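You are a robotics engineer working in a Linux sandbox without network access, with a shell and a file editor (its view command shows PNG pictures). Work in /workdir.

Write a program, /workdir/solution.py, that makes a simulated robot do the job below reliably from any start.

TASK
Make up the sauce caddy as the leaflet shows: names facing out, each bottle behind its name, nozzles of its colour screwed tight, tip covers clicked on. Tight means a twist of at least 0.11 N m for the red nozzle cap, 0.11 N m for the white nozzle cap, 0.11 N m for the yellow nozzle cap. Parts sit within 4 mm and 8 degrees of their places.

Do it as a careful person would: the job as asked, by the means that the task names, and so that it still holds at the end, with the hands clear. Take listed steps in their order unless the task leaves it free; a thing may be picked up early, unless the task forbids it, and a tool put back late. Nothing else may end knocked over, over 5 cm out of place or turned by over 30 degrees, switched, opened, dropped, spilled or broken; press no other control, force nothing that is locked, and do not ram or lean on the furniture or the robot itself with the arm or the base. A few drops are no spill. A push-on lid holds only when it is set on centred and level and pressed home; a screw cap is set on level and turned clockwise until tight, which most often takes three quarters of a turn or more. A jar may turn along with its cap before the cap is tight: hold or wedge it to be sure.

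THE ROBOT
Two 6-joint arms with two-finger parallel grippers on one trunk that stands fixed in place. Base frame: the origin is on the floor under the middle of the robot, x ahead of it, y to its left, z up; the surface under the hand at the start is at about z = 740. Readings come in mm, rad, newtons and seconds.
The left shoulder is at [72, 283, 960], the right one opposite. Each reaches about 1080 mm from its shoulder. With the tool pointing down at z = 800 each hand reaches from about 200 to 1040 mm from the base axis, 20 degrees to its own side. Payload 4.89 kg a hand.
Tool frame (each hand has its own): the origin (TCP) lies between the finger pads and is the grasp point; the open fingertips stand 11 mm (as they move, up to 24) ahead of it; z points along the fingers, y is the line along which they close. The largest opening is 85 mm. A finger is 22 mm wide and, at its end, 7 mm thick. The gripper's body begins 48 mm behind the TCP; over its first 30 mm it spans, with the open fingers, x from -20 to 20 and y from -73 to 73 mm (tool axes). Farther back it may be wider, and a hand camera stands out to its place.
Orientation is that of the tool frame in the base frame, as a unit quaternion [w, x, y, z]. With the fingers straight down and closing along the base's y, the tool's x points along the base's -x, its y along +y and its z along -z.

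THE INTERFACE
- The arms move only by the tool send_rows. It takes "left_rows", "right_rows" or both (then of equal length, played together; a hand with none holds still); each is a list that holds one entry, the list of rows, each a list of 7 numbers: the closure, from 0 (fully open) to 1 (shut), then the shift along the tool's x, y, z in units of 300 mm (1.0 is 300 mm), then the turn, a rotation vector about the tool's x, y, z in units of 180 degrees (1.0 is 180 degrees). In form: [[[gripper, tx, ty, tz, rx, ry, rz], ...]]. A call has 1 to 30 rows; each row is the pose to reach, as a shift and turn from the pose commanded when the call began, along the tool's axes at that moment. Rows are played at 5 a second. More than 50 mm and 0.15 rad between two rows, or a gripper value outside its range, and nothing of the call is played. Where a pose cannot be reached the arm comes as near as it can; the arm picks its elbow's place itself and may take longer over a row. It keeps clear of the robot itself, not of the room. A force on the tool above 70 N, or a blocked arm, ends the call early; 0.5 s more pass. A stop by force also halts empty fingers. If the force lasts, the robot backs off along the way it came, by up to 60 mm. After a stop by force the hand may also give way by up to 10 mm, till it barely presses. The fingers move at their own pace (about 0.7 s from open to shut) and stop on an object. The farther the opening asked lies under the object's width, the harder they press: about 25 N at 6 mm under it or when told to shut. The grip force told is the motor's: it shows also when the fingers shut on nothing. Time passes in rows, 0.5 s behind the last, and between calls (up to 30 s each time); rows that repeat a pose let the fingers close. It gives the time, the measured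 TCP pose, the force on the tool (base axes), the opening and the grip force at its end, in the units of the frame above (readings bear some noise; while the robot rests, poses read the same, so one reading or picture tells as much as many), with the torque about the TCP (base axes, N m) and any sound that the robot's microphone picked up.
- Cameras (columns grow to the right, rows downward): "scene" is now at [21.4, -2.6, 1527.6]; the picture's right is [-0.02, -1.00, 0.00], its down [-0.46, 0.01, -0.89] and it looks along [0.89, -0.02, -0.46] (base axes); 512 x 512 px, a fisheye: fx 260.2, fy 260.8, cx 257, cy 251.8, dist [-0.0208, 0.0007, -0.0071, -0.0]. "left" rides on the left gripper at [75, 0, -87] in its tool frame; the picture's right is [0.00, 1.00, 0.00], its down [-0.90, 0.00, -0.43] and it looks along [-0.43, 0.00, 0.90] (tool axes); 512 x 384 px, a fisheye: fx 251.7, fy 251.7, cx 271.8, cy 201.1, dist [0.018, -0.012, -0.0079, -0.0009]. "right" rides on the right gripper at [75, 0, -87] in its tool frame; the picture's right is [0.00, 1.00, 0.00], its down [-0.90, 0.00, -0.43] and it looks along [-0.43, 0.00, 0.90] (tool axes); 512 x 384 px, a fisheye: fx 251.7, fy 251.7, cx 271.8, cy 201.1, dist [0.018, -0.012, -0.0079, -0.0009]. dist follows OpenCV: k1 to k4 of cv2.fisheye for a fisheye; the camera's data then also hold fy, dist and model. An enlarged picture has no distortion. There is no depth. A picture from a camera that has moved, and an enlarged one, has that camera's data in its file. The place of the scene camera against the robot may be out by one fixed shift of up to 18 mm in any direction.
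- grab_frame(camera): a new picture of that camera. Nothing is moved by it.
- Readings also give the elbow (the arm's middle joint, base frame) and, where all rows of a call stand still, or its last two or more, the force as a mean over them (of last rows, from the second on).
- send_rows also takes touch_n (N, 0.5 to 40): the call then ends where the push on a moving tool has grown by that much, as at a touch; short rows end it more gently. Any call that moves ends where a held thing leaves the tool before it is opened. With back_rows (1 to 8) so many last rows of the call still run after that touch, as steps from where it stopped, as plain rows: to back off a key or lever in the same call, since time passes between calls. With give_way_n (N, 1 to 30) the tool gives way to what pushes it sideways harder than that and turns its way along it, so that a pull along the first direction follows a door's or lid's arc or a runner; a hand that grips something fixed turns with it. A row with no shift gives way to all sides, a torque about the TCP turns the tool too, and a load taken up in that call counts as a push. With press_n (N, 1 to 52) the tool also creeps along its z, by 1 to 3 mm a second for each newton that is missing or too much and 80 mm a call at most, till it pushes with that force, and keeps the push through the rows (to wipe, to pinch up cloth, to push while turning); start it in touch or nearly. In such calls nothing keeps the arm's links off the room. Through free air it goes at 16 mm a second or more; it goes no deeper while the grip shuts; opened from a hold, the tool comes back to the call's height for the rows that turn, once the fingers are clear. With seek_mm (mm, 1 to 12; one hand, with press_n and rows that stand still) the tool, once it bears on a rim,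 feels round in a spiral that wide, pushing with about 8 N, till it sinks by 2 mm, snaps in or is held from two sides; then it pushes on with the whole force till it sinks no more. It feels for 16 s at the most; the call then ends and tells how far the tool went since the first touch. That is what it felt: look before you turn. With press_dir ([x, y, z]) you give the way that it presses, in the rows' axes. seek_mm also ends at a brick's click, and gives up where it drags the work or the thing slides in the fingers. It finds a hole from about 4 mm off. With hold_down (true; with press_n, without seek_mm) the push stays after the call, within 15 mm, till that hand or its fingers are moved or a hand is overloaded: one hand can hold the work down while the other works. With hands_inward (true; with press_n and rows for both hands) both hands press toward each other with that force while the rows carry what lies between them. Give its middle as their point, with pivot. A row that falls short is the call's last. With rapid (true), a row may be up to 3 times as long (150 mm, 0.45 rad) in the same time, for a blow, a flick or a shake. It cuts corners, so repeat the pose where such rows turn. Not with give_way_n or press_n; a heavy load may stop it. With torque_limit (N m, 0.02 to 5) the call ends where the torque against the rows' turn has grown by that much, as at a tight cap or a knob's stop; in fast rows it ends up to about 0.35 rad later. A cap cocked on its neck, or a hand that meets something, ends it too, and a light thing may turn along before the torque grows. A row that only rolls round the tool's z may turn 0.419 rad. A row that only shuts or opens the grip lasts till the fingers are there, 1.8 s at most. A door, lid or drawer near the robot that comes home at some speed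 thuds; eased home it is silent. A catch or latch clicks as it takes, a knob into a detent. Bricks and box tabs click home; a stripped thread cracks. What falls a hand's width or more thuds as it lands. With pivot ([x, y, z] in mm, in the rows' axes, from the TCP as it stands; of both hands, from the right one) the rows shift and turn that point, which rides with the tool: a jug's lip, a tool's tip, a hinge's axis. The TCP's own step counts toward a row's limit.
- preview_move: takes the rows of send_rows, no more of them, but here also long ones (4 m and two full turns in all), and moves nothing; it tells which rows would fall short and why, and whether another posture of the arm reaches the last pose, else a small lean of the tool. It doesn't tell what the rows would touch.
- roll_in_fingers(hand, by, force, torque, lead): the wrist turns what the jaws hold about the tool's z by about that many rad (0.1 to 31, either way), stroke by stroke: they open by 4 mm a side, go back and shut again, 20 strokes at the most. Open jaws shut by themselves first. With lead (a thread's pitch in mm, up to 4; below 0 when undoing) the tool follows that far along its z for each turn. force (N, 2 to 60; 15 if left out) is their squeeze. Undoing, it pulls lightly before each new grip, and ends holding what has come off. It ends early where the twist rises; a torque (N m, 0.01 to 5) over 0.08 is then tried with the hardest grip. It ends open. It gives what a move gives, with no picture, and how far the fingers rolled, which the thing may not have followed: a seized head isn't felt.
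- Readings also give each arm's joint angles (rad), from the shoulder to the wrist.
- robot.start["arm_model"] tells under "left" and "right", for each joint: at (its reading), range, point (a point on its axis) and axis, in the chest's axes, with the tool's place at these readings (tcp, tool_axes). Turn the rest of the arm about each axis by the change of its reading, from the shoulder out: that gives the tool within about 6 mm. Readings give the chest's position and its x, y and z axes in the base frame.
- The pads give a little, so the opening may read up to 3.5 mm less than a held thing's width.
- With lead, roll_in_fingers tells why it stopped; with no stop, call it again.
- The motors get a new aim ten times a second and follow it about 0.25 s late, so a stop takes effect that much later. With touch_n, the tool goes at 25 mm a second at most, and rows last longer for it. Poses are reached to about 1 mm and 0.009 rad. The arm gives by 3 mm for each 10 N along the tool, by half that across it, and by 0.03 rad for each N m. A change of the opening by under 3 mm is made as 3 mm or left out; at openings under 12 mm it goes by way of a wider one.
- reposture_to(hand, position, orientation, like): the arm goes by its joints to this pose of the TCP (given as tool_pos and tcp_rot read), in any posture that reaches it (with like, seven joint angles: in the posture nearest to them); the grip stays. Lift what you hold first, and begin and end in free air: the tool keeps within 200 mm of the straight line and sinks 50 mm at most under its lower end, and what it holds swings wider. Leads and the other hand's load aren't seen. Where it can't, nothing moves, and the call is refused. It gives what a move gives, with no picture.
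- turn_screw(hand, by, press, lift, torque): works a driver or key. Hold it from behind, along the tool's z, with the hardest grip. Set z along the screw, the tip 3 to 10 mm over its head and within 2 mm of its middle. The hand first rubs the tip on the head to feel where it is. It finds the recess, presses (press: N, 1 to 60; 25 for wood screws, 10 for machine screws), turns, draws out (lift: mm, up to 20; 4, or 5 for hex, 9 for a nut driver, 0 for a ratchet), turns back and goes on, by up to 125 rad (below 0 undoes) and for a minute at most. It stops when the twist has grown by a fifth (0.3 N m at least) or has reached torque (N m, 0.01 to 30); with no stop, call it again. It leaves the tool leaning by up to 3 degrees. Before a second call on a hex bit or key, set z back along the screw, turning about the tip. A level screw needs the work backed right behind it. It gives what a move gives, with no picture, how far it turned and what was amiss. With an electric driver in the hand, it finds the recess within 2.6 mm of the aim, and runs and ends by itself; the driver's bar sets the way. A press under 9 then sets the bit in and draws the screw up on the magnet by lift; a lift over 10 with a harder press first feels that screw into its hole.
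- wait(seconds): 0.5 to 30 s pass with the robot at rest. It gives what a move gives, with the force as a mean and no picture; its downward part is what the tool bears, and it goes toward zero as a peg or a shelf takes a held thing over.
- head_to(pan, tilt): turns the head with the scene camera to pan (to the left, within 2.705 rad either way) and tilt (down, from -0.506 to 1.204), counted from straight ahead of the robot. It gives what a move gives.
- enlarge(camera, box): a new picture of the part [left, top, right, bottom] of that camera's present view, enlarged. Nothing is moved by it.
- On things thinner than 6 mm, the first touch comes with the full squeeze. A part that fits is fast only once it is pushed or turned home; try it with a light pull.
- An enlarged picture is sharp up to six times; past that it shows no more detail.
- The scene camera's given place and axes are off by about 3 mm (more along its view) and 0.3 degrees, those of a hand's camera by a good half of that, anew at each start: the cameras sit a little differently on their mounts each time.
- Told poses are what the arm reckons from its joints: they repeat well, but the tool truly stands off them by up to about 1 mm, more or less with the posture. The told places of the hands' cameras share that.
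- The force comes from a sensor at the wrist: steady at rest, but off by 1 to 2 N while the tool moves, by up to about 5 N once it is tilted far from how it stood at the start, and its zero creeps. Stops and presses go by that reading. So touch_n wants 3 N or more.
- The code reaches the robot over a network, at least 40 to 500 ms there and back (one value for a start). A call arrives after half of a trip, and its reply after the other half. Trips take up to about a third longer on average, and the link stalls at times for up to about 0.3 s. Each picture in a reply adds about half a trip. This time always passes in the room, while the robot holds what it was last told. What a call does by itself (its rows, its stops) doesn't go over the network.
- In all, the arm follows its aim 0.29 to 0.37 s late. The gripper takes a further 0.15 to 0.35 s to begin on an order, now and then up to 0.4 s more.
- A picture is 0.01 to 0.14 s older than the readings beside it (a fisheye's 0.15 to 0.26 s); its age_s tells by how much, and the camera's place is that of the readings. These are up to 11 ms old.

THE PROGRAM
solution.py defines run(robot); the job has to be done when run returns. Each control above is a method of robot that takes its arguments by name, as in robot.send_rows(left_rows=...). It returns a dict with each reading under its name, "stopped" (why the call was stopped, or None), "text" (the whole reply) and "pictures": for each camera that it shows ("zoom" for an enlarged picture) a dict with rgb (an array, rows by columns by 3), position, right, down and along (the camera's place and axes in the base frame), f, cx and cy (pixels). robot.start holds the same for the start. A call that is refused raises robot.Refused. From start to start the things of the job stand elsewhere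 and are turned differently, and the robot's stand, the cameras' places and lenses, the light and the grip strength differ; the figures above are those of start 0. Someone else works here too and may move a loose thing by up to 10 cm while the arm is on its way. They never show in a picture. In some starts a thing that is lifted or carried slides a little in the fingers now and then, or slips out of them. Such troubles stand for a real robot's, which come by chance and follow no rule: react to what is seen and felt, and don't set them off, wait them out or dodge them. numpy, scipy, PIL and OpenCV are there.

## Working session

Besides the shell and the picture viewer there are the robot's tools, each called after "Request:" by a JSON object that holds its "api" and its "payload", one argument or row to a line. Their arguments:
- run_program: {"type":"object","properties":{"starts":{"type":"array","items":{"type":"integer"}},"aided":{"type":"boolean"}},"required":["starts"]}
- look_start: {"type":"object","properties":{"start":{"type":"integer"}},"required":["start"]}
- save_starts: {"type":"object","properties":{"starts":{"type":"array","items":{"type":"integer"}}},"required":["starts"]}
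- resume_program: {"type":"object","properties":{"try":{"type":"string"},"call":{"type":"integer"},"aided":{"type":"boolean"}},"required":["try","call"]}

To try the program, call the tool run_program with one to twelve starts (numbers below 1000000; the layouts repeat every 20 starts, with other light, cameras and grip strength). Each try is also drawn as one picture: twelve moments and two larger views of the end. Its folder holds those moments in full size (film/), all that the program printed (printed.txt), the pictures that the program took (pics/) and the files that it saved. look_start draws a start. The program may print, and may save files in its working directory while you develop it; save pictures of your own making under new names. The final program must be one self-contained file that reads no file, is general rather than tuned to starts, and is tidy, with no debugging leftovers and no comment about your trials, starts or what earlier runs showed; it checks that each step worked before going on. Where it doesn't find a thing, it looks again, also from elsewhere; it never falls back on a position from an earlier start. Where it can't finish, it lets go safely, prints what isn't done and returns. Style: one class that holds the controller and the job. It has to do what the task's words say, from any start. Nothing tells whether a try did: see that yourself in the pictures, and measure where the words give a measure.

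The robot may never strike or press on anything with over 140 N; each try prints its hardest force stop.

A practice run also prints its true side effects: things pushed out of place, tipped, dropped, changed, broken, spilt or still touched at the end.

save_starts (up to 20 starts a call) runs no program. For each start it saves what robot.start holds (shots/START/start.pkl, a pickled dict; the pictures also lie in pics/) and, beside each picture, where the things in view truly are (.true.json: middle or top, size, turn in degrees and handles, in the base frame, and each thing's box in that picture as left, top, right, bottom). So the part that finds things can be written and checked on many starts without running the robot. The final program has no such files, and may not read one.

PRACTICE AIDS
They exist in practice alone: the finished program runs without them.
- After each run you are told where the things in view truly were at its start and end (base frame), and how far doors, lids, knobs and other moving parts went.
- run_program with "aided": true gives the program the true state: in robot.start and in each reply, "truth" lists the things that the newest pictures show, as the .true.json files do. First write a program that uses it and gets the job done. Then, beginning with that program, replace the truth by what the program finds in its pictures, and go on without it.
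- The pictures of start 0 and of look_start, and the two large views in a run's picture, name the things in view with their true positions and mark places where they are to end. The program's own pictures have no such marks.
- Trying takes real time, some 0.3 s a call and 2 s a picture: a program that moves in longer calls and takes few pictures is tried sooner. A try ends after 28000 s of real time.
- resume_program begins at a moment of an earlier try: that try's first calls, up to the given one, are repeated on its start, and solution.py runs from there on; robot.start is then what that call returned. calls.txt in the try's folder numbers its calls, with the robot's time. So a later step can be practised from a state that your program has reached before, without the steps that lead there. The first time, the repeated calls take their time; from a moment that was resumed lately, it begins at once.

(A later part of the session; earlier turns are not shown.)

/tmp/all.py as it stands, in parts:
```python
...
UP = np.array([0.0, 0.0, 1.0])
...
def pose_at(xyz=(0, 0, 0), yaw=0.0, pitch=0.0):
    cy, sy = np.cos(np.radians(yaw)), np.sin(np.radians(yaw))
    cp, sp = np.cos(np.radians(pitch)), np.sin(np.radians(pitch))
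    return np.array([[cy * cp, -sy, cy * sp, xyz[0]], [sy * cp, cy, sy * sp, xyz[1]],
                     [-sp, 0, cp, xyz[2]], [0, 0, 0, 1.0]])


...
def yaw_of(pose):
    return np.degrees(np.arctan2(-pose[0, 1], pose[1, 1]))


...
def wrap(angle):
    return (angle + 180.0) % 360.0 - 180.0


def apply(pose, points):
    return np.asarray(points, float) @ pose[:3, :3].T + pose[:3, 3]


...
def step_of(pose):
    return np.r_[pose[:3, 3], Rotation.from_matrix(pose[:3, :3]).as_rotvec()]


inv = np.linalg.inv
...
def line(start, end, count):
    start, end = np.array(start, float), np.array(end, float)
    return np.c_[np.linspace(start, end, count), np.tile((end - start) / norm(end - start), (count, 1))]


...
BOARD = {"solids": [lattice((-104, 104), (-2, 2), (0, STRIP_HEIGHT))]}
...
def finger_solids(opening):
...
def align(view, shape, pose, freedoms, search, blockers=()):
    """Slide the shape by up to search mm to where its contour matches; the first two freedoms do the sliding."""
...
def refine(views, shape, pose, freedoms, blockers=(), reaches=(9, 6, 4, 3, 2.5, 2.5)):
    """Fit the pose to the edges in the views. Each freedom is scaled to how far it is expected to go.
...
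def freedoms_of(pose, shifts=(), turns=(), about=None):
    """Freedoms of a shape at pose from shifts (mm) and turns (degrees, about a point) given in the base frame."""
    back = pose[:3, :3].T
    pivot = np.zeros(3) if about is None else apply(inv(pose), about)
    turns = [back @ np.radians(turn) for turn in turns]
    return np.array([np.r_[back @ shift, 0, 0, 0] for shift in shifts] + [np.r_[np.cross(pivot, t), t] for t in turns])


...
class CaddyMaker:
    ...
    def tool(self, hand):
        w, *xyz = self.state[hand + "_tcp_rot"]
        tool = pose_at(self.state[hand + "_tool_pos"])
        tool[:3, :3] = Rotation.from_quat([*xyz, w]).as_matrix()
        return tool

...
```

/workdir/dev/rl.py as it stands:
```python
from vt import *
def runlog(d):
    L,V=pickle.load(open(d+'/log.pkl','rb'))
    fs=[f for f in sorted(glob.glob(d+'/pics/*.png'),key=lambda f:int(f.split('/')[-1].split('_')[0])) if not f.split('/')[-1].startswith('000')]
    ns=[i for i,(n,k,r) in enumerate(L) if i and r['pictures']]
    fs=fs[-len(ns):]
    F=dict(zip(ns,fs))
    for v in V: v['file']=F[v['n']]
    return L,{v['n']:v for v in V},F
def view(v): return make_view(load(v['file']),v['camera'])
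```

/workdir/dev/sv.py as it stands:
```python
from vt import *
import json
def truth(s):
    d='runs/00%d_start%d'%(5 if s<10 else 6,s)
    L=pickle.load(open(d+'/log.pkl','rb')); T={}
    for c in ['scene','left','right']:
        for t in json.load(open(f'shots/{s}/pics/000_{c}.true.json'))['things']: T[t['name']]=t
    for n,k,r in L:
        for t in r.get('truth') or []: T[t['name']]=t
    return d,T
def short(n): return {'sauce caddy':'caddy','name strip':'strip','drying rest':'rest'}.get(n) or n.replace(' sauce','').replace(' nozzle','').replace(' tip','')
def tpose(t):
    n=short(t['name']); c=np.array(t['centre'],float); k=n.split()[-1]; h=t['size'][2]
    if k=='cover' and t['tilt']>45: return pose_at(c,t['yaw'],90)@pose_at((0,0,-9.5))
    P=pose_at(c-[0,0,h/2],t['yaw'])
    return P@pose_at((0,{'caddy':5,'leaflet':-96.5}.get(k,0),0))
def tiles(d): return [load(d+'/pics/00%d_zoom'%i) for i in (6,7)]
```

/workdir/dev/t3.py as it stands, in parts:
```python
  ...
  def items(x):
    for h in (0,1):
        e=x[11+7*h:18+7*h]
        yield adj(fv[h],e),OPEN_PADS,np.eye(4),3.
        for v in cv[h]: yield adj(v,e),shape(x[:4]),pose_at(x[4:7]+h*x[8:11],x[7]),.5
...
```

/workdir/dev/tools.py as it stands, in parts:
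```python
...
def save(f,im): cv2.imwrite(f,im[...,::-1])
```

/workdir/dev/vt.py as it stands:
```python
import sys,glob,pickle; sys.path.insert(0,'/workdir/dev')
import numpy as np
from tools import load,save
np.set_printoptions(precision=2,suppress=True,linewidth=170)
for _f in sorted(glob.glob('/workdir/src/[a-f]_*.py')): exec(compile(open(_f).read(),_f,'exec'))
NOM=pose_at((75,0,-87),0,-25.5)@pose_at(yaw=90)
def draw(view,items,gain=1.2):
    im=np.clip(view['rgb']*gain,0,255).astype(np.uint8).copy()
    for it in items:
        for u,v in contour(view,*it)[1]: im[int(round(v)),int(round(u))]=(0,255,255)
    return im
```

View /workdir/start0/pics/000_scene.png

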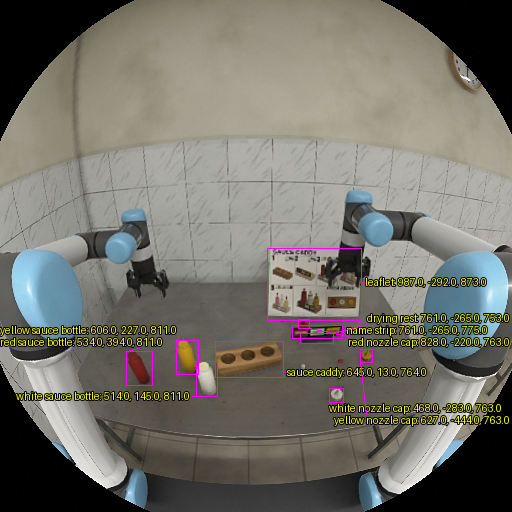

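```bash
cd /workdir && ls v runs runs/011_start3 && cat runs/011_start3/printed.txt | head -120 && cat mont.py
```

```text
runs:
002_start3
003_start3
004_start3
005_start0
005_start1
005_start2
005_start3
005_start4
005_start5
005_start6
005_start7
005_start8
005_start9
006_start10
006_start11
006_start12
006_start13
006_start14
006_start15
006_start16
006_start17
006_start18
006_start19
007_start3
008_start3
009_start3
010_start3
011_start3
012_start3

runs/011_start3:
calls.txt
film
film.png
log.pkl
pics
printed.txt
solution.py

v:
all.png
det0.png
det1.png
det10.png
det11.png
det12.png
det13.png
det14.png
det15.png
det16.png
det17.png
det18.png
det19.png
det2.png
det3.png
det4.png
det5.png
det6.png
det7.png
det8.png
det9.png
m.png
#5 calibrated right [ 76.54   0.71 -89.65] 1.00
#7 calibrated left [ 74.7    1.09 -84.93] 0.96
#10 overview strip [ 722.  -330.   775.5] yaw -90.0 lean 0 0.88 err [ 11.  -13.    0.5] dyaw -1.0
#10 overview leaflet [1002.4 -189.7  872.5] yaw -90.0 lean 0 0.62 err [17.4 -8.7 -0.5] dyaw 0.0
#10 overview caddy [635.5  -8.1 764.5] yaw -96.0 lean 0 0.72 err [ 9.3 -6.1  0.5] dyaw -2.0
#10 overview red bottle [618.7 443.3 811. ] yaw -0.0 lean 0 0.89 err [12.7  0.3  0. ]
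#10 overview white bottle [491.3 110.3 811. ] yaw -0.0 lean 0 0.68 err [14.3 -3.7  0. ]
#10 overview yellow bottle [757.5 305.1 811. ] yaw -0.0 lean 0 0.92 err [13.5 -2.9  0. ]
#10 overview red cap [ 442.7 -409.5  763.5] yaw -0.0 lean 0 0.98 err [  3.7 -12.5   0.5]
#10 overview white cap [445.  -14.2 763.5] yaw -0.0 lean 0 0.84 err [ 8.  -7.2  0.5]
#10 overview yellow cap [ 794.3 -203.1  763.5] yaw -0.0 lean 0 0.90 err [ 11.3 -12.1   0.5]
#10 overview red cover [ 525.2 -386.3  749.5] yaw 120.0 lean 90 1.00 err [  3.2 -10.3   2.5] dyaw -177.0
#10 overview white cover [ 579.9 -205.2  749.5] yaw 80.0 lean 90 0.82 err [  7.9 -11.2   2.5] dyaw 134.0
#10 overview yellow cover [ 659.3 -285.5  749.5] yaw 40.0 lean 90 0.93 err [ 8.3 -9.5  2.5] dyaw 136.0
#12 inspect red bottle [606.5 442.8 810.7] yaw -0.0 lean 0 0.85 [0.89] err [ 0.5 -0.2 -0.3]
#14 inspect yellow bottle [743.7 307.7 811. ] yaw -0.0 lean 0 0.89 [0.96] err [-0.3 -0.3 -0. ]
#16 inspect white bottle [476.7 113.6 811.2] yaw -0.0 lean 0 0.94 [0.99] err [-0.3 -0.4  0.2]
#18 inspect caddy [626.8  -2.  764.4] yaw -94.2 lean 0 0.59 [0.98 0.95] err [ 0.6 -0.   0.4] dyaw -0.2
#21 inspect white cap [436.9  -7.6 763.6] yaw -0.0 lean 0 0.99 [0.98] err [-0.1 -0.6  0.6]
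#28 inspect yellow cap [ 783.4 -191.   763.3] yaw -0.0 lean 0 1.00 [0.98] err [ 0.4 -0.   0.3]
#32 inspect white cover [ 572.4 -193.6  747.1] yaw -54.0 lean 90 1.00 [1.   1.   0.81 0.8 ] err [0.4 0.4 0.1] dyaw -0.0
#36 inspect yellow cover [ 651.3 -275.7  747. ] yaw -95.8 lean 90 0.98 [1.  1.  0.8 0.8] err [0.3 0.3 0. ] dyaw 0.2
#39 inspect strip [ 711.7 -316.6  775.3] yaw -88.9 lean 0 0.97 [0.9] err [0.7 0.4 0.3] dyaw 0.1
#43 inspect red cover [ 522.3 -375.8  746.8] yaw -63.0 lean 90 1.00 [0.99 0.99 0.99 0.81] err [ 0.3  0.2 -0.2] dyaw -0.0
#47 inspect red cap [ 439.7 -396.9  763. ] yaw -0.0 lean 0 1.00 [0.95] err [ 0.7  0.1 -0. ]
#47 fetch strip 2.60 ('right', (0, 180), array([ 711.75, -316.63,  814.04,   91.11,    0.  ]))
#53 pick strip [ 710.3 -315.6  775.3] yaw -88.9 lean 0 0.93 err [-0.7  1.4  0.3] dyaw 0.1
#58    right {'touch_n': 6} [710.2, -316.0, 814.0] F [0.6, 0.3, 0.5] T [-0.04, 0.11, 0.03] w 27.90
#64 refit caddy [626.1  -0.7 763.9] yaw -94.4 lean 0 0.95 err [-0.1  1.3 -0.1] dyaw -0.4
#64 in hand strip moved [ 4.1  -1.17 -0.61] [-0.34  1.17  2.46] 0.51
#75    right {'touch_n': 8} [589.3, -0.8, 814.7] F [-4.9, 2.5, 6.4] T [-0.21, 0.23, 0.04] w 3.90
#75 strip down [-1.09 -0.19 -1.58]
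#80 fetch red bottle 0.01 ('left', (0, 0), array([606.52, 442.77, 845.71,  20.  ,   0.  ]))
#86 pick red bottle [606.7 443.1 810.1] yaw -0.0 lean 0 0.97 err [ 0.7  0.1 -0.9]
#91    left {'touch_n': 6} [607.4, 443.2, 844.8] F [0.0, -0.9, 0.5] T [0.1, 0.01, 0.01] w 78.30
#97 in hand red bottle moved [-0.22  0.13  0.07] [ 0.07 -0.86 -0.01] 0.85
#97 refit caddy [631.1  -2.3 764.1] yaw -93.9 lean 0 0.98 err [-0.1 -0.3  0.1] dyaw 0.1
#101    left {'touch_n': 5} [642.3, 69.4, 853.9] F [-0.2, -0.5, -2.1] T [0.03, -0.03, 0.02] w 49.20 stopped in row 15 (left hand): the force on the tool changed by as much as was asked; the commanded pose now lies on the row's line, as far along as the tool got
#101 bottle down [-1.01  0.39 -0.28]
#103 fetch white bottle 0.04 ('right', (0, 0), array([476.65, 113.57, 846.16,  40.  ,   0.  ]))
#109 pick white bottle [476.4 114.3 810.9] yaw -0.0 lean 0 0.85 err [-0.6  0.3 -0.1]
#114    right {'touch_n': 6} [476.9, 114.5, 845.2] F [-0.2, 0.2, 0.3] T [-0.03, -0.01, 0.03] w 78.30
#120 in hand white bottle moved [-0.64 -0.04  0.08] [-0.    0.45  0.  ] 0.94
#120 refit caddy [631.1  -1.5 764.1] yaw -93.8 lean 0 0.89 err [-0.1  0.5  0.1] dyaw 0.2
#124    right {'touch_n': 5} [636.7, -1.3, 854.3] F [-0.3, -0.1, -1.5] T [0.08, -0.06, 0.01] w 49.50 stopped in row 15 (right hand): the force on the tool changed by as much as was asked; the commanded pose now lies on the row's line, as far along as the tool got
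#124 bottle down [-0.25  0.51  0.37]
#126 fetch yellow bottle 0.06 ('left', (0, 0), array([743.74, 307.74, 845.92,   0.  ,   0.  ]))
#131 pick yellow bottle [744.1 308.2 810.7] yaw -0.0 lean 0 0.85 err [ 0.1  0.2 -0.3]
#136    left {'touch_n': 6} [744.2, 307.9, 845.9] F [0.2, -0.5, -0.7] T [0.05, 0.06, 0.02] w 78.30
#142 in hand yellow bottle moved [-0.12  0.33 -0.1 ] [-0.15 -0.13  0.01] 0.98
#142 refit caddy [631.4  -2.7 764. ] yaw -94.0 lean 0 0.70 err [ 0.3 -0.7  0. ] dyaw 0.0
#146    left {'touch_n': 5} [631.8, -75.8, 855.0] F [0.1, -0.7, -2.4] T [0.07, 0.04, 0.02] w 49.50 stopped in row 15 (left hand): the force on the tool changed by as much as was asked; the commanded pose now lies on the row's line, as far along as the tool got
#146 bottle down [1.23 0.29 0.21]
#148 plans {'right': ((1.1499386285932354), (array([635.46,  73.93, 842.57, -42.  ,  75.  ]), 33)), 'left': ((3.275188724777453), (array([635.81,  73.61, 827.88, -42.  ,  65.  ]), 13))}
#148 fetch red cap 1.35 ('right', (0, 0), array([ 439.71, -396.94,  764.25,  -20.  ,    0.  ]))
#154 pick red cap [ 439.5 -397.1  762.6] yaw -0.0 lean 0 0.97 err [ 0.5 -0.1 -0.4]
#159    right {'touch_n': 6} [439.8, -397.4, 763.2] F [0.4, -0.4, 0.6] T [0.08, 0.08, 0.0] w 63.90
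#172 hold red bottle [642.3  69.  820.2] yaw -94.0 lean 0 0.95 err [ 1.3 -1.   0.2]
#176    left {'touch_n': 6} [635.6, 75.1, 842.2] F [-0.9, 0.8, -0.7] T [-0.36, -0.1, 0.08] w 60.30
#178 in hand red cap moved [-0.41 -0.01  0.92] [-0.13  0.61  0.05] 0.98
#178 neck red bottle [640.4  69.8 819.5] yaw -94.0 lean 0 0.93 err [-0.6 -0.2 -0.5]
#182    right {'touch_n': 4} [639.8, 70.3, 912.0] F [0.0, -0.6, -0.3] T [0.03, 0.01, 0.01] w 41.70 stopped in row 5 (right hand): the force on the tool changed by as much as was asked; the commanded pose now lies on the row's line, as far along as the tool got
#182 cap on [ -0.38   0.31 140.25]
#183    right {'press_n': 6, 'torque_limit': 0.25} [640.0, 69.7, 903.5] F [-0.6, -3.3, 4.9] T [-0.11, 0.09, 0.03] w 41.70
#183 stroke 320.08 [ -0.14   0.26 131.74]
#190    right {'press_n': 6, 'torque_limit': 0.25} [640.4, 69.1, 901.0] F [0.3, 0.1, 4.6] T [-0.06, 0.29, 0.01] w 40.80
#190 stroke 320.17 [  0.29   0.67 129.25]
#197    right {'press_n': 6, 'torque_limit': 0.25} [640.8, 69.5, 899.0] F [-0.7, -0.7, 0.4] T [-0.06, 0.01, -0.18] w 41.10 stopped in row 9 (right hand): the torque grew by the amount asked; the commanded pose is now the measured one
#197 stroke 120.65 [  0.45   0.41 127.23]
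#198    right {'press_n': 0} [640.7, 69.5, 899.1] F [-1.3, -2.2, -0.7] T [-0.01, 0.01, -0.02] w 41.10
#198   truth cap [641.0, 70.0, 901.0] 140.00 bottle -14.00 holder F [1.1, 2.6, -1.1] [-0.48, -0.06, 0.07]
#200    right {'press_n': 0} [640.6, 69.5, 954.6] F [-0.5, -0.4, -0.8] T [0.06, -0.08, 0.01] w 64.50
#202 plans {'right': ((3.864129353792647), (array([628.55,  -2.26, 842.57,  -6.  ,  75.  ]), 33)), 'left': ((3.892669615651624), (array([628.55,  -2.26, 842.57,  -6.  ,  75.  ]), 33))}
#202 fetch white cap 3.87 ('right', (0, 0), array([436.93,  -7.64, 764.9 ,  30.  ,   0.  ]))
#208 pick white cap [436.8  -7.  763.3] yaw -0.0 lean 0 0.96 err [-0.2  0.   0.3]
#213    right {'touch_n': 6} [437.3, -6.9, 764.7] F [0.5, -0.2, 0.1] T [0.01, 0.08, 0.0] w 64.50
#226 hold white bottle [637.1  -2.5 819.4] yaw -94.0 lean 0 0.84 err [ 0.1 -0.5 -0.6]
#230    left {'touch_n': 6} [628.5, -2.1, 842.9] F [-1.3, 0.4, 0.6] T [-0.26, 0.02, 0.03] w 60.00
#232 in hand white cap moved [-0.62  0.27  0.57] [ 0.29  0.19 -0.04] 0.98
#232 neck white bottle [635.2  -3.1 819.5] yaw -94.0 lean 0 0.95 err [-1.8 -0.1 -0.5]
#236    right {'touch_n': 4} [634.2, -3.2, 908.1] F [0.6, 0.1, 1.3] T [0.02, -0.01, 0.02] w 42.00 stopped in row 7 (right hand): the force on the tool changed by as much as was asked; the commanded pose now lies on the row's line, as far along as the tool got
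#236 cap on [ -0.07   0.24 135.17]
#237    right {'press_n': 6, 'torque_limit': 0.25} [634.5, -3.7, 905.4] F [0.7, -3.1, 6.5] T [-0.02, 0.06, 0.04] w 42.00
#237 stroke 320.02 [ -0.15   0.24 132.47]
#244    right {'press_n': 6, 'torque_limit': 0.25} [635.4, -3.4, 903.1] F [1.4, -0.6, 5.9] T [0.02, 0.14, 0.03] w 41.10
#244 stroke 320.26 [ -0.51   1.11 130.17]
#251    right {'press_n': 6, 'torque_limit': 0.25} [635.6, -4.0, 902.4] F [-0.6, 0.1, 0.2] T [0.01, -0.15, -0.14] w 41.70 stopped in row 7 (right hand): the torque grew by the amount asked; the commanded pose is now the measured one
#251 stroke 85.03 [  1.66   0.85 129.46]
#252    right {'press_n': 0} [635.6, -4.0, 902.4] F [0.5, 0.0, -0.7] T [-0.05, 0.03, -0.14] w 41.70
#252   truth cap [636.0, -3.0, 901.0] -163.00 bottle 6.00 holder F [0.3, 1.0, -0.7] [-0.32, -0.09, 0.12]
#254    right {'press_n': 0} [635.4, -3.7, 958.2] F [0.3, 0.1, -1.2] T [-0.03, 0.04, 0.0] w 63.90
#256 plans {'right': ((1.8529032434321078), (array([623.72, -76.51, 842.57,  12.  ,  75.  ]), 33)), 'left': ((1.2641424269207655), (array([625.53, -80.07, 842.57,  42.  ,  75.  ]), 33))}
#256 fetch yellow cap 1.86 ('right', (0, 0), array([ 783.42, -191.01,  764.55,   10.  ,    0.  ]))
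#264 pick yellow cap [ 783.3 -190.9  762.9] yaw -0.0 lean 0 1.00 err [ 0.3  0.1 -0.1]
#269    right {'touch_n': 6} [783.2, -190.6, 763.8] F [0.5, -0.4, 0.2] T [0.03, 0.08, 0.02] w 63.90
#281 hold yellow bottle [632.2 -75.5 820.2] yaw -94.0 lean 0 0.99 err [ 0.2 -0.5  0.2]
#285    left {'touch_n': 6} [623.5, -77.8, 841.9] F [-0.7, 0.2, -0.4] T [-0.22, -0.08, -0.01] w 60.30
#287 in hand yellow cap moved [ 0.26 -0.57  0.84] [-0.41  0.22  0.01] 0.97
#287 neck yellow bottle [630.7 -75.7 819.7] yaw -94.0 lean 0 1.00 err [-1.3  0.3 -0.3]
#291    right {'touch_n': 4} [630.4, -75.6, 907.1] F [1.2, -0.7, 1.2] T [0.06, 0.02, 0.01] w 41.70 stopped in row 7 (right hand): the force on the tool changed by as much as was asked; the commanded pose now lies on the row's line, as far along as the tool got
#291 cap on [  0.03   0.1  134.6 ]
#292    right {'press_n': 6, 'torque_limit': 0.25} [630.3, -75.7, 904.2] F [1.2, -0.8, 4.5] T [0.04, 0.14, 0.04] w 41.70
#292 stroke 320.31 [ -0.08   0.07 131.7 ]
#299    right {'press_n': 6, 'torque_limit': 0.25} [630.7, -75.8, 901.6] F [-0.4, -0.1, 6.3] T [-0.08, 0.16, 0.02] w 40.80
#299 stroke 320.21 [ -0.04   0.41 129.1 ]
#306    right {'press_n': 6, 'torque_limit': 0.25} [630.9, -74.6, 900.1] F [0.8, 2.1, 0.3] T [0.21, 0.03, -0.13] w 41.10 stopped in row 7 (right hand): the torque grew by the amount asked; the commanded pose is now the measured one
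#306 stroke 85.63 [ -1.01   0.26 127.59]
#307    right {'press_n': 0} [630.9, -74.5, 900.1] F [0.2, 2.5, 0.0] T [0.09, 0.03, -0.13] w 41.10
#307   truth cap [631.0, -76.0, 901.0] -43.00 bottle -150.00 holder F [0.2, -1.9, 0.3] [-0.16, -0.03, 0.15]
#309    right {'press_n': 0} [630.8, -74.9, 955.4] F [0.5, 0.4, -0.4] T [-0.08, 0.08, 0.01] w 64.50
#311 fetch red cover 0.58 ('right', (4, 0), array([ 525.  , -381.15,  767.6 ,  -63.03,  -30.  ]))
#319 pick red cover [ 521.7 -376.1  747. ] yaw -62.5 lean 90 1.00 err [-0.3 -0.1 -0. ] dyaw 0.5
#324    right {'touch_n': 6} [524.2, -381.4, 767.6] F [0.6, -1.2, 0.2] T [0.09, 0.1, 0.04] w 33.90
#331 in hand red cover moved [ 0.68  0.14 -1.45] [ 0.01  0.52 -0.07] 0.92
#331 nozzle red cap [643.3  70.7 900.7] yaw -94.0 lean 0 0.92 err [ 1.3  1.7 -0.3]
#338    right {'touch_n': 5} [622.8, 61.0, 931.2] F [3.1, -1.6, 0.1] T [0.16, 0.06, 0.29] w 14.40 stopped in row 11 (right hand): the force on the tool changed by as much as was asked; the commanded pose now lies on the row's line, as far along as the tool got
#338 cover on [-0.12 -0.49 38.52]
#339    right {'press_n': 8} [622.8, 60.7, 929.8] F [3.6, -2.4, 7.4] T [0.25, -0.19, 0.26] w 14.40 heard: snap
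#339 cover pressed [ 0.08 -0.39 37.3 ]
#340    right {'press_n': 12} [622.8, 60.6, 929.6] F [3.8, -1.7, 11.0] T [0.26, -0.19, 0.27] w 14.40
import sys,cv2,numpy as np,os
out=sys.argv[1]; cols=int(sys.argv[2]); sz=int(sys.argv[3]); fs=sys.argv[4:]
ims=[]
for f in fs:
    im=cv2.imread(f); h,w=im.shape[:2]; s=sz/max(h,w)
    im=cv2.resize(im,(round(w*s),round(h*s)),interpolation=cv2.INTER_AREA if s<1 else cv2.INTER_CUBIC)
    cv2.putText(im,os.path.basename(f)[:-4],(3,13),0,0.45,(255,255,0),1)
    ims.append(im)
H=max(i.shape[0] for i in ims); W=max(i.shape[1] for i in ims)
ims=[cv2.copyMakeBorder(i,0,H-i.shape[0],0,W-i.shape[1],cv2.BORDER_CONSTANT) for i in ims]
while len(ims)%cols: ims.append(ims[0]*0)
cv2.imwrite(out,np.vstack([np.hstack(ims[i:i+cols]) for i in range(0,len(ims),cols)]))
```

```bash
cd /workdir && ls runs/011_start3/pics | grep png | tr '\n' ' '; ls runs/002_start3/pics runs/003_start3/pics | grep png | tr '\n' ' '; python -c "
import sys; sys.path.insert(0,'dev')
from rl import *
L,V,F=runlog('runs/011_start3')
print({k:v.split('/')[-1] for k,v in F.items()})
"
```

```text
000_left.png 000_right.png 000_scene.png 006_zoom.png 008_zoom.png 010_zoom.png 011_zoom.png 015_zoom.png 017_zoom.png 020_zoom.png 022_zoom.png 026_zoom.png 035_zoom.png 040_zoom.png 045_zoom.png 049_zoom.png 054_zoom.png 059_zoom.png 066_zoom.png 080_zoom.png 089_scene.png 090_zoom.png 091_right.png 094_scene.png 095_zoom.png 096_right.png 106_zoom.png 119_zoom.png 133_zoom.png 146_zoom.png 159_zoom.png 171_zoom.png 185_zoom.png 205_zoom.png 211_zoom.png 245_zoom.png 264_zoom.png 271_zoom.png 305_zoom.png 324_zoom.png 330_zoom.png 364_zoom.png 377_zoom.png 381_scene.png 382_zoom.png 383_right.png 389_scene.png 390_zoom.png 391_right.png 399_zoom.png 412_zoom.png 416_scene.png 417_zoom.png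 418_right.png 424_scene.png 425_zoom.png 426_right.png 434_zoom.png 447_zoom.png 451_scene.png 452_zoom.png 453_right.png 459_scene.png 460_zoom.png 461_right.png 000_left.png 000_right.png 000_scene.png 003_scene.png 004_zoom.png 005_zoom.png 006_zoom.png 000_left.png 000_right.png 000_scene.png 006_right.png 007_zoom.png 011_right.png 012_zoom.png 017_right.png 018_zoom.png 022_right.png 023_zoom.png 028_right.png 029_zoom.png 030_zoom.png 031_zoom.png 033_right.png {5: '006_zoom.png', 7: '008_zoom.png', 9: '010_zoom.png', 10: '011_zoom.png', 12: '015_zoom.png', 14: '017_zoom.png', 16: '020_zoom.png', 18: '022_zoom.png', 21: '026_zoom.png', 28: '035_zoom.png', 32: '040_zoom.png', 36: '045_zoom.png', 39: '049_zoom.png', 43: '054_zoom.png', 47: '059_zoom.png', 53: '066_zoom.png', 64: '080_zoom.png', 71: '089_scene.png', 72: '090_zoom.png', 73: '091_right.png', 76: '094_scene.png', 77: '095_zoom.png', 78: '096_right.png', 86: '106_zoom.png', 97: '119_zoom.png', 109: '133_zoom.png', 120: '146_zoom.png', 131: '159_zoom.png', 142: '171_zoom.png', 154: '185_zoom.png', 172: '205_zoom.png', 178: '211_zoom.png', 208: '245_zoom.png', 226: '264_zoom.png', 232: '271_zoom.png', 264: '305_zoom.png', 281: '324_zoom.png', 287: '330_zoom.png', 319: '364_zoom.png', 331: '377_zoom.png', 335: '381_scene.png', 336: '382_zoom.png', 337: '383_right.png', 343: '389_scene.png', 344: '390_zoom.png', 345: '391_right.png', 353: '399_zoom.png', 365: '412_zoom.png', 369: '416_scene.png', 370: '417_zoom.png', 371: '418_right.png', 377: '424_scene.png', 378: '425_zoom.png', 379: '426_right.png', 387: '434_zoom.png', 399: '447_zoom.png', 403: '451_scene.png', 404: '452_zoom.png', 405: '453_right.png', 411: '459_scene.png', 412: '460_zoom.png', 413: '461_right.png'}
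```

```bash
cd /workdir && P=runs/011_start3/pics; python mont.py v/m.png 3 512 runs/002_start3/pics/004_zoom.png $P/022_zoom.png $P/049_zoom.png $P/066_zoom.png $P/080_zoom.png $P/096_right.png
```

```text
(no output)
```

View /workdir/v/m.png

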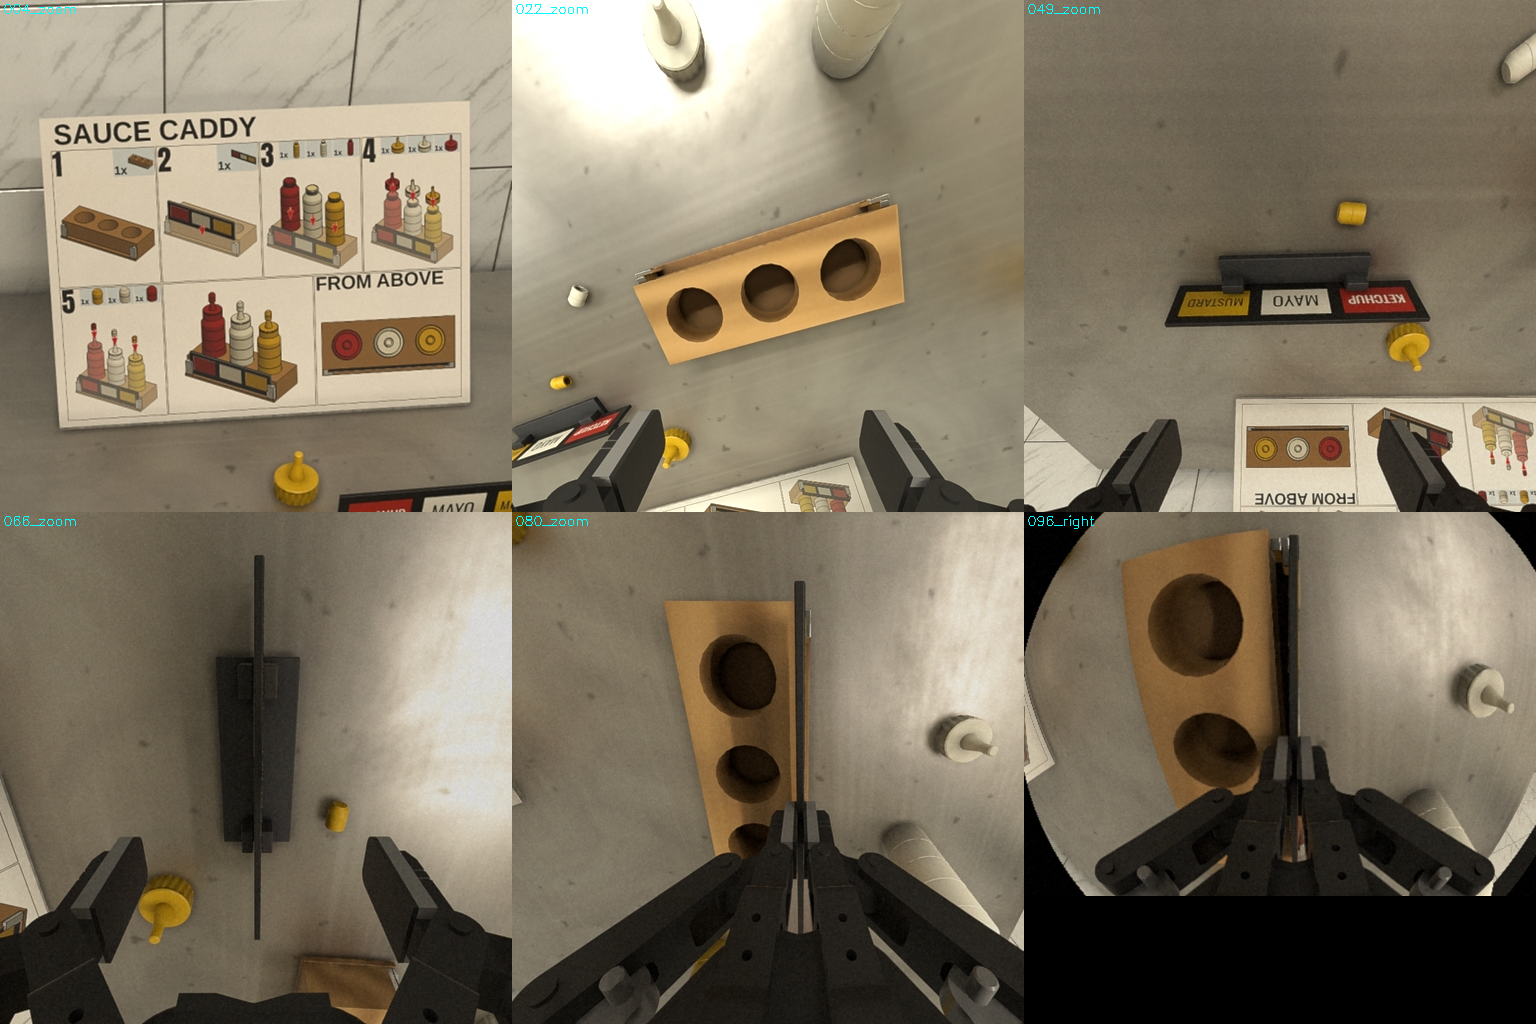

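```bash
cd /workdir && cat > /tmp/t.py <<'E'
import sys; sys.path.insert(0,'/workdir/dev')
from rl import *
import sv
L,V,F=runlog('runs/011_start3')
EDGE={**BOARD,"edges":np.vstack([line((x,-1.3,55),(x,1.3,55),8) for x in (-104,104)])}
v=V[53]; w=view(v); P=v['poses']['strip']; T=sv.tpose(v['truth']['strip'])
ims=[]
for d in [(0,0,0),(3,2,1),(-4,-3,-1.5),(0,5,0)]:
    p=P@pose_at((d[0],d[1],0),d[2]); fr=freedoms_of(p,[1.5*X,1.5*Y,.3*UP],[.75*UP],apply(p,(0,0,27)))
    p,_=align(w,EDGE,p,fr,6); p,m=refine([w],EDGE,p,fr)
    print(d,(inv(T)@p)[:3,3],wrap(yaw_of(p)-yaw_of(T)),m)
ims.append(draw(w,[(EDGE,p)],1.5))
v=V[64]; w=view(v); tool=v['tool']; ld=v['loads']['right'][2]
print(ld)
ld[:3,:3]=np.round(ld[:3,:3]); ld[1,3]=0
bl=[apply(tool,s) for s in finger_solids(4)]
for d in (0,2,-2):
    p=tool@ld@pose_at((d,0,0)); fr=freedoms_of(p,[2*p[:3,0],.5*p[:3,1]],[.3*UP],tool[:3,3])
    p,m=refine([w],EDGE,p,fr,bl,(14,9,6,4,3,2.5)); print(d,step_of(inv(tool@ld)@p)*[1,1,1,57,57,57],m)
ims.append(draw(w,[(EDGE,p,bl)],1.5))
save('v/m.png',np.hstack(ims))
E
python /tmp/t.py; grep -n "def save" -A4 dev/tools.py
```

```text
(0, 0, 0) [-1.24 -0.6  -0.1 ] 0.12898411197258497 0.9714285714285714
(3, 2, 1) [-1.24 -0.62 -0.11] 0.1438730930095744 0.9828571428571429
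(-4, -3, -1.5) [-1.24 -0.59 -0.11] 0.11103189260509794 0.9714285714285714
(0, 5, 0) [-1.24 -0.61 -0.11] 0.1335458994848011 0.9771428571428571
[[ 1.   -0.    0.   -0.48]
 [-0.   -1.   -0.   -0.06]
 [ 0.    0.   -1.   66.24]
 [ 0.    0.    0.    1.  ]]
0 [ 0.37  0.02  0.   -0.    0.   -0.08] 0.9761904761904762
2 [ 0.37  0.02 -0.   -0.    0.   -0.08] 0.9761904761904762
-2 [ 0.36  0.02  0.   -0.    0.   -0.08] 0.9761904761904762
30:def save(f,im): cv2.imwrite(f,im[...,::-1])
```

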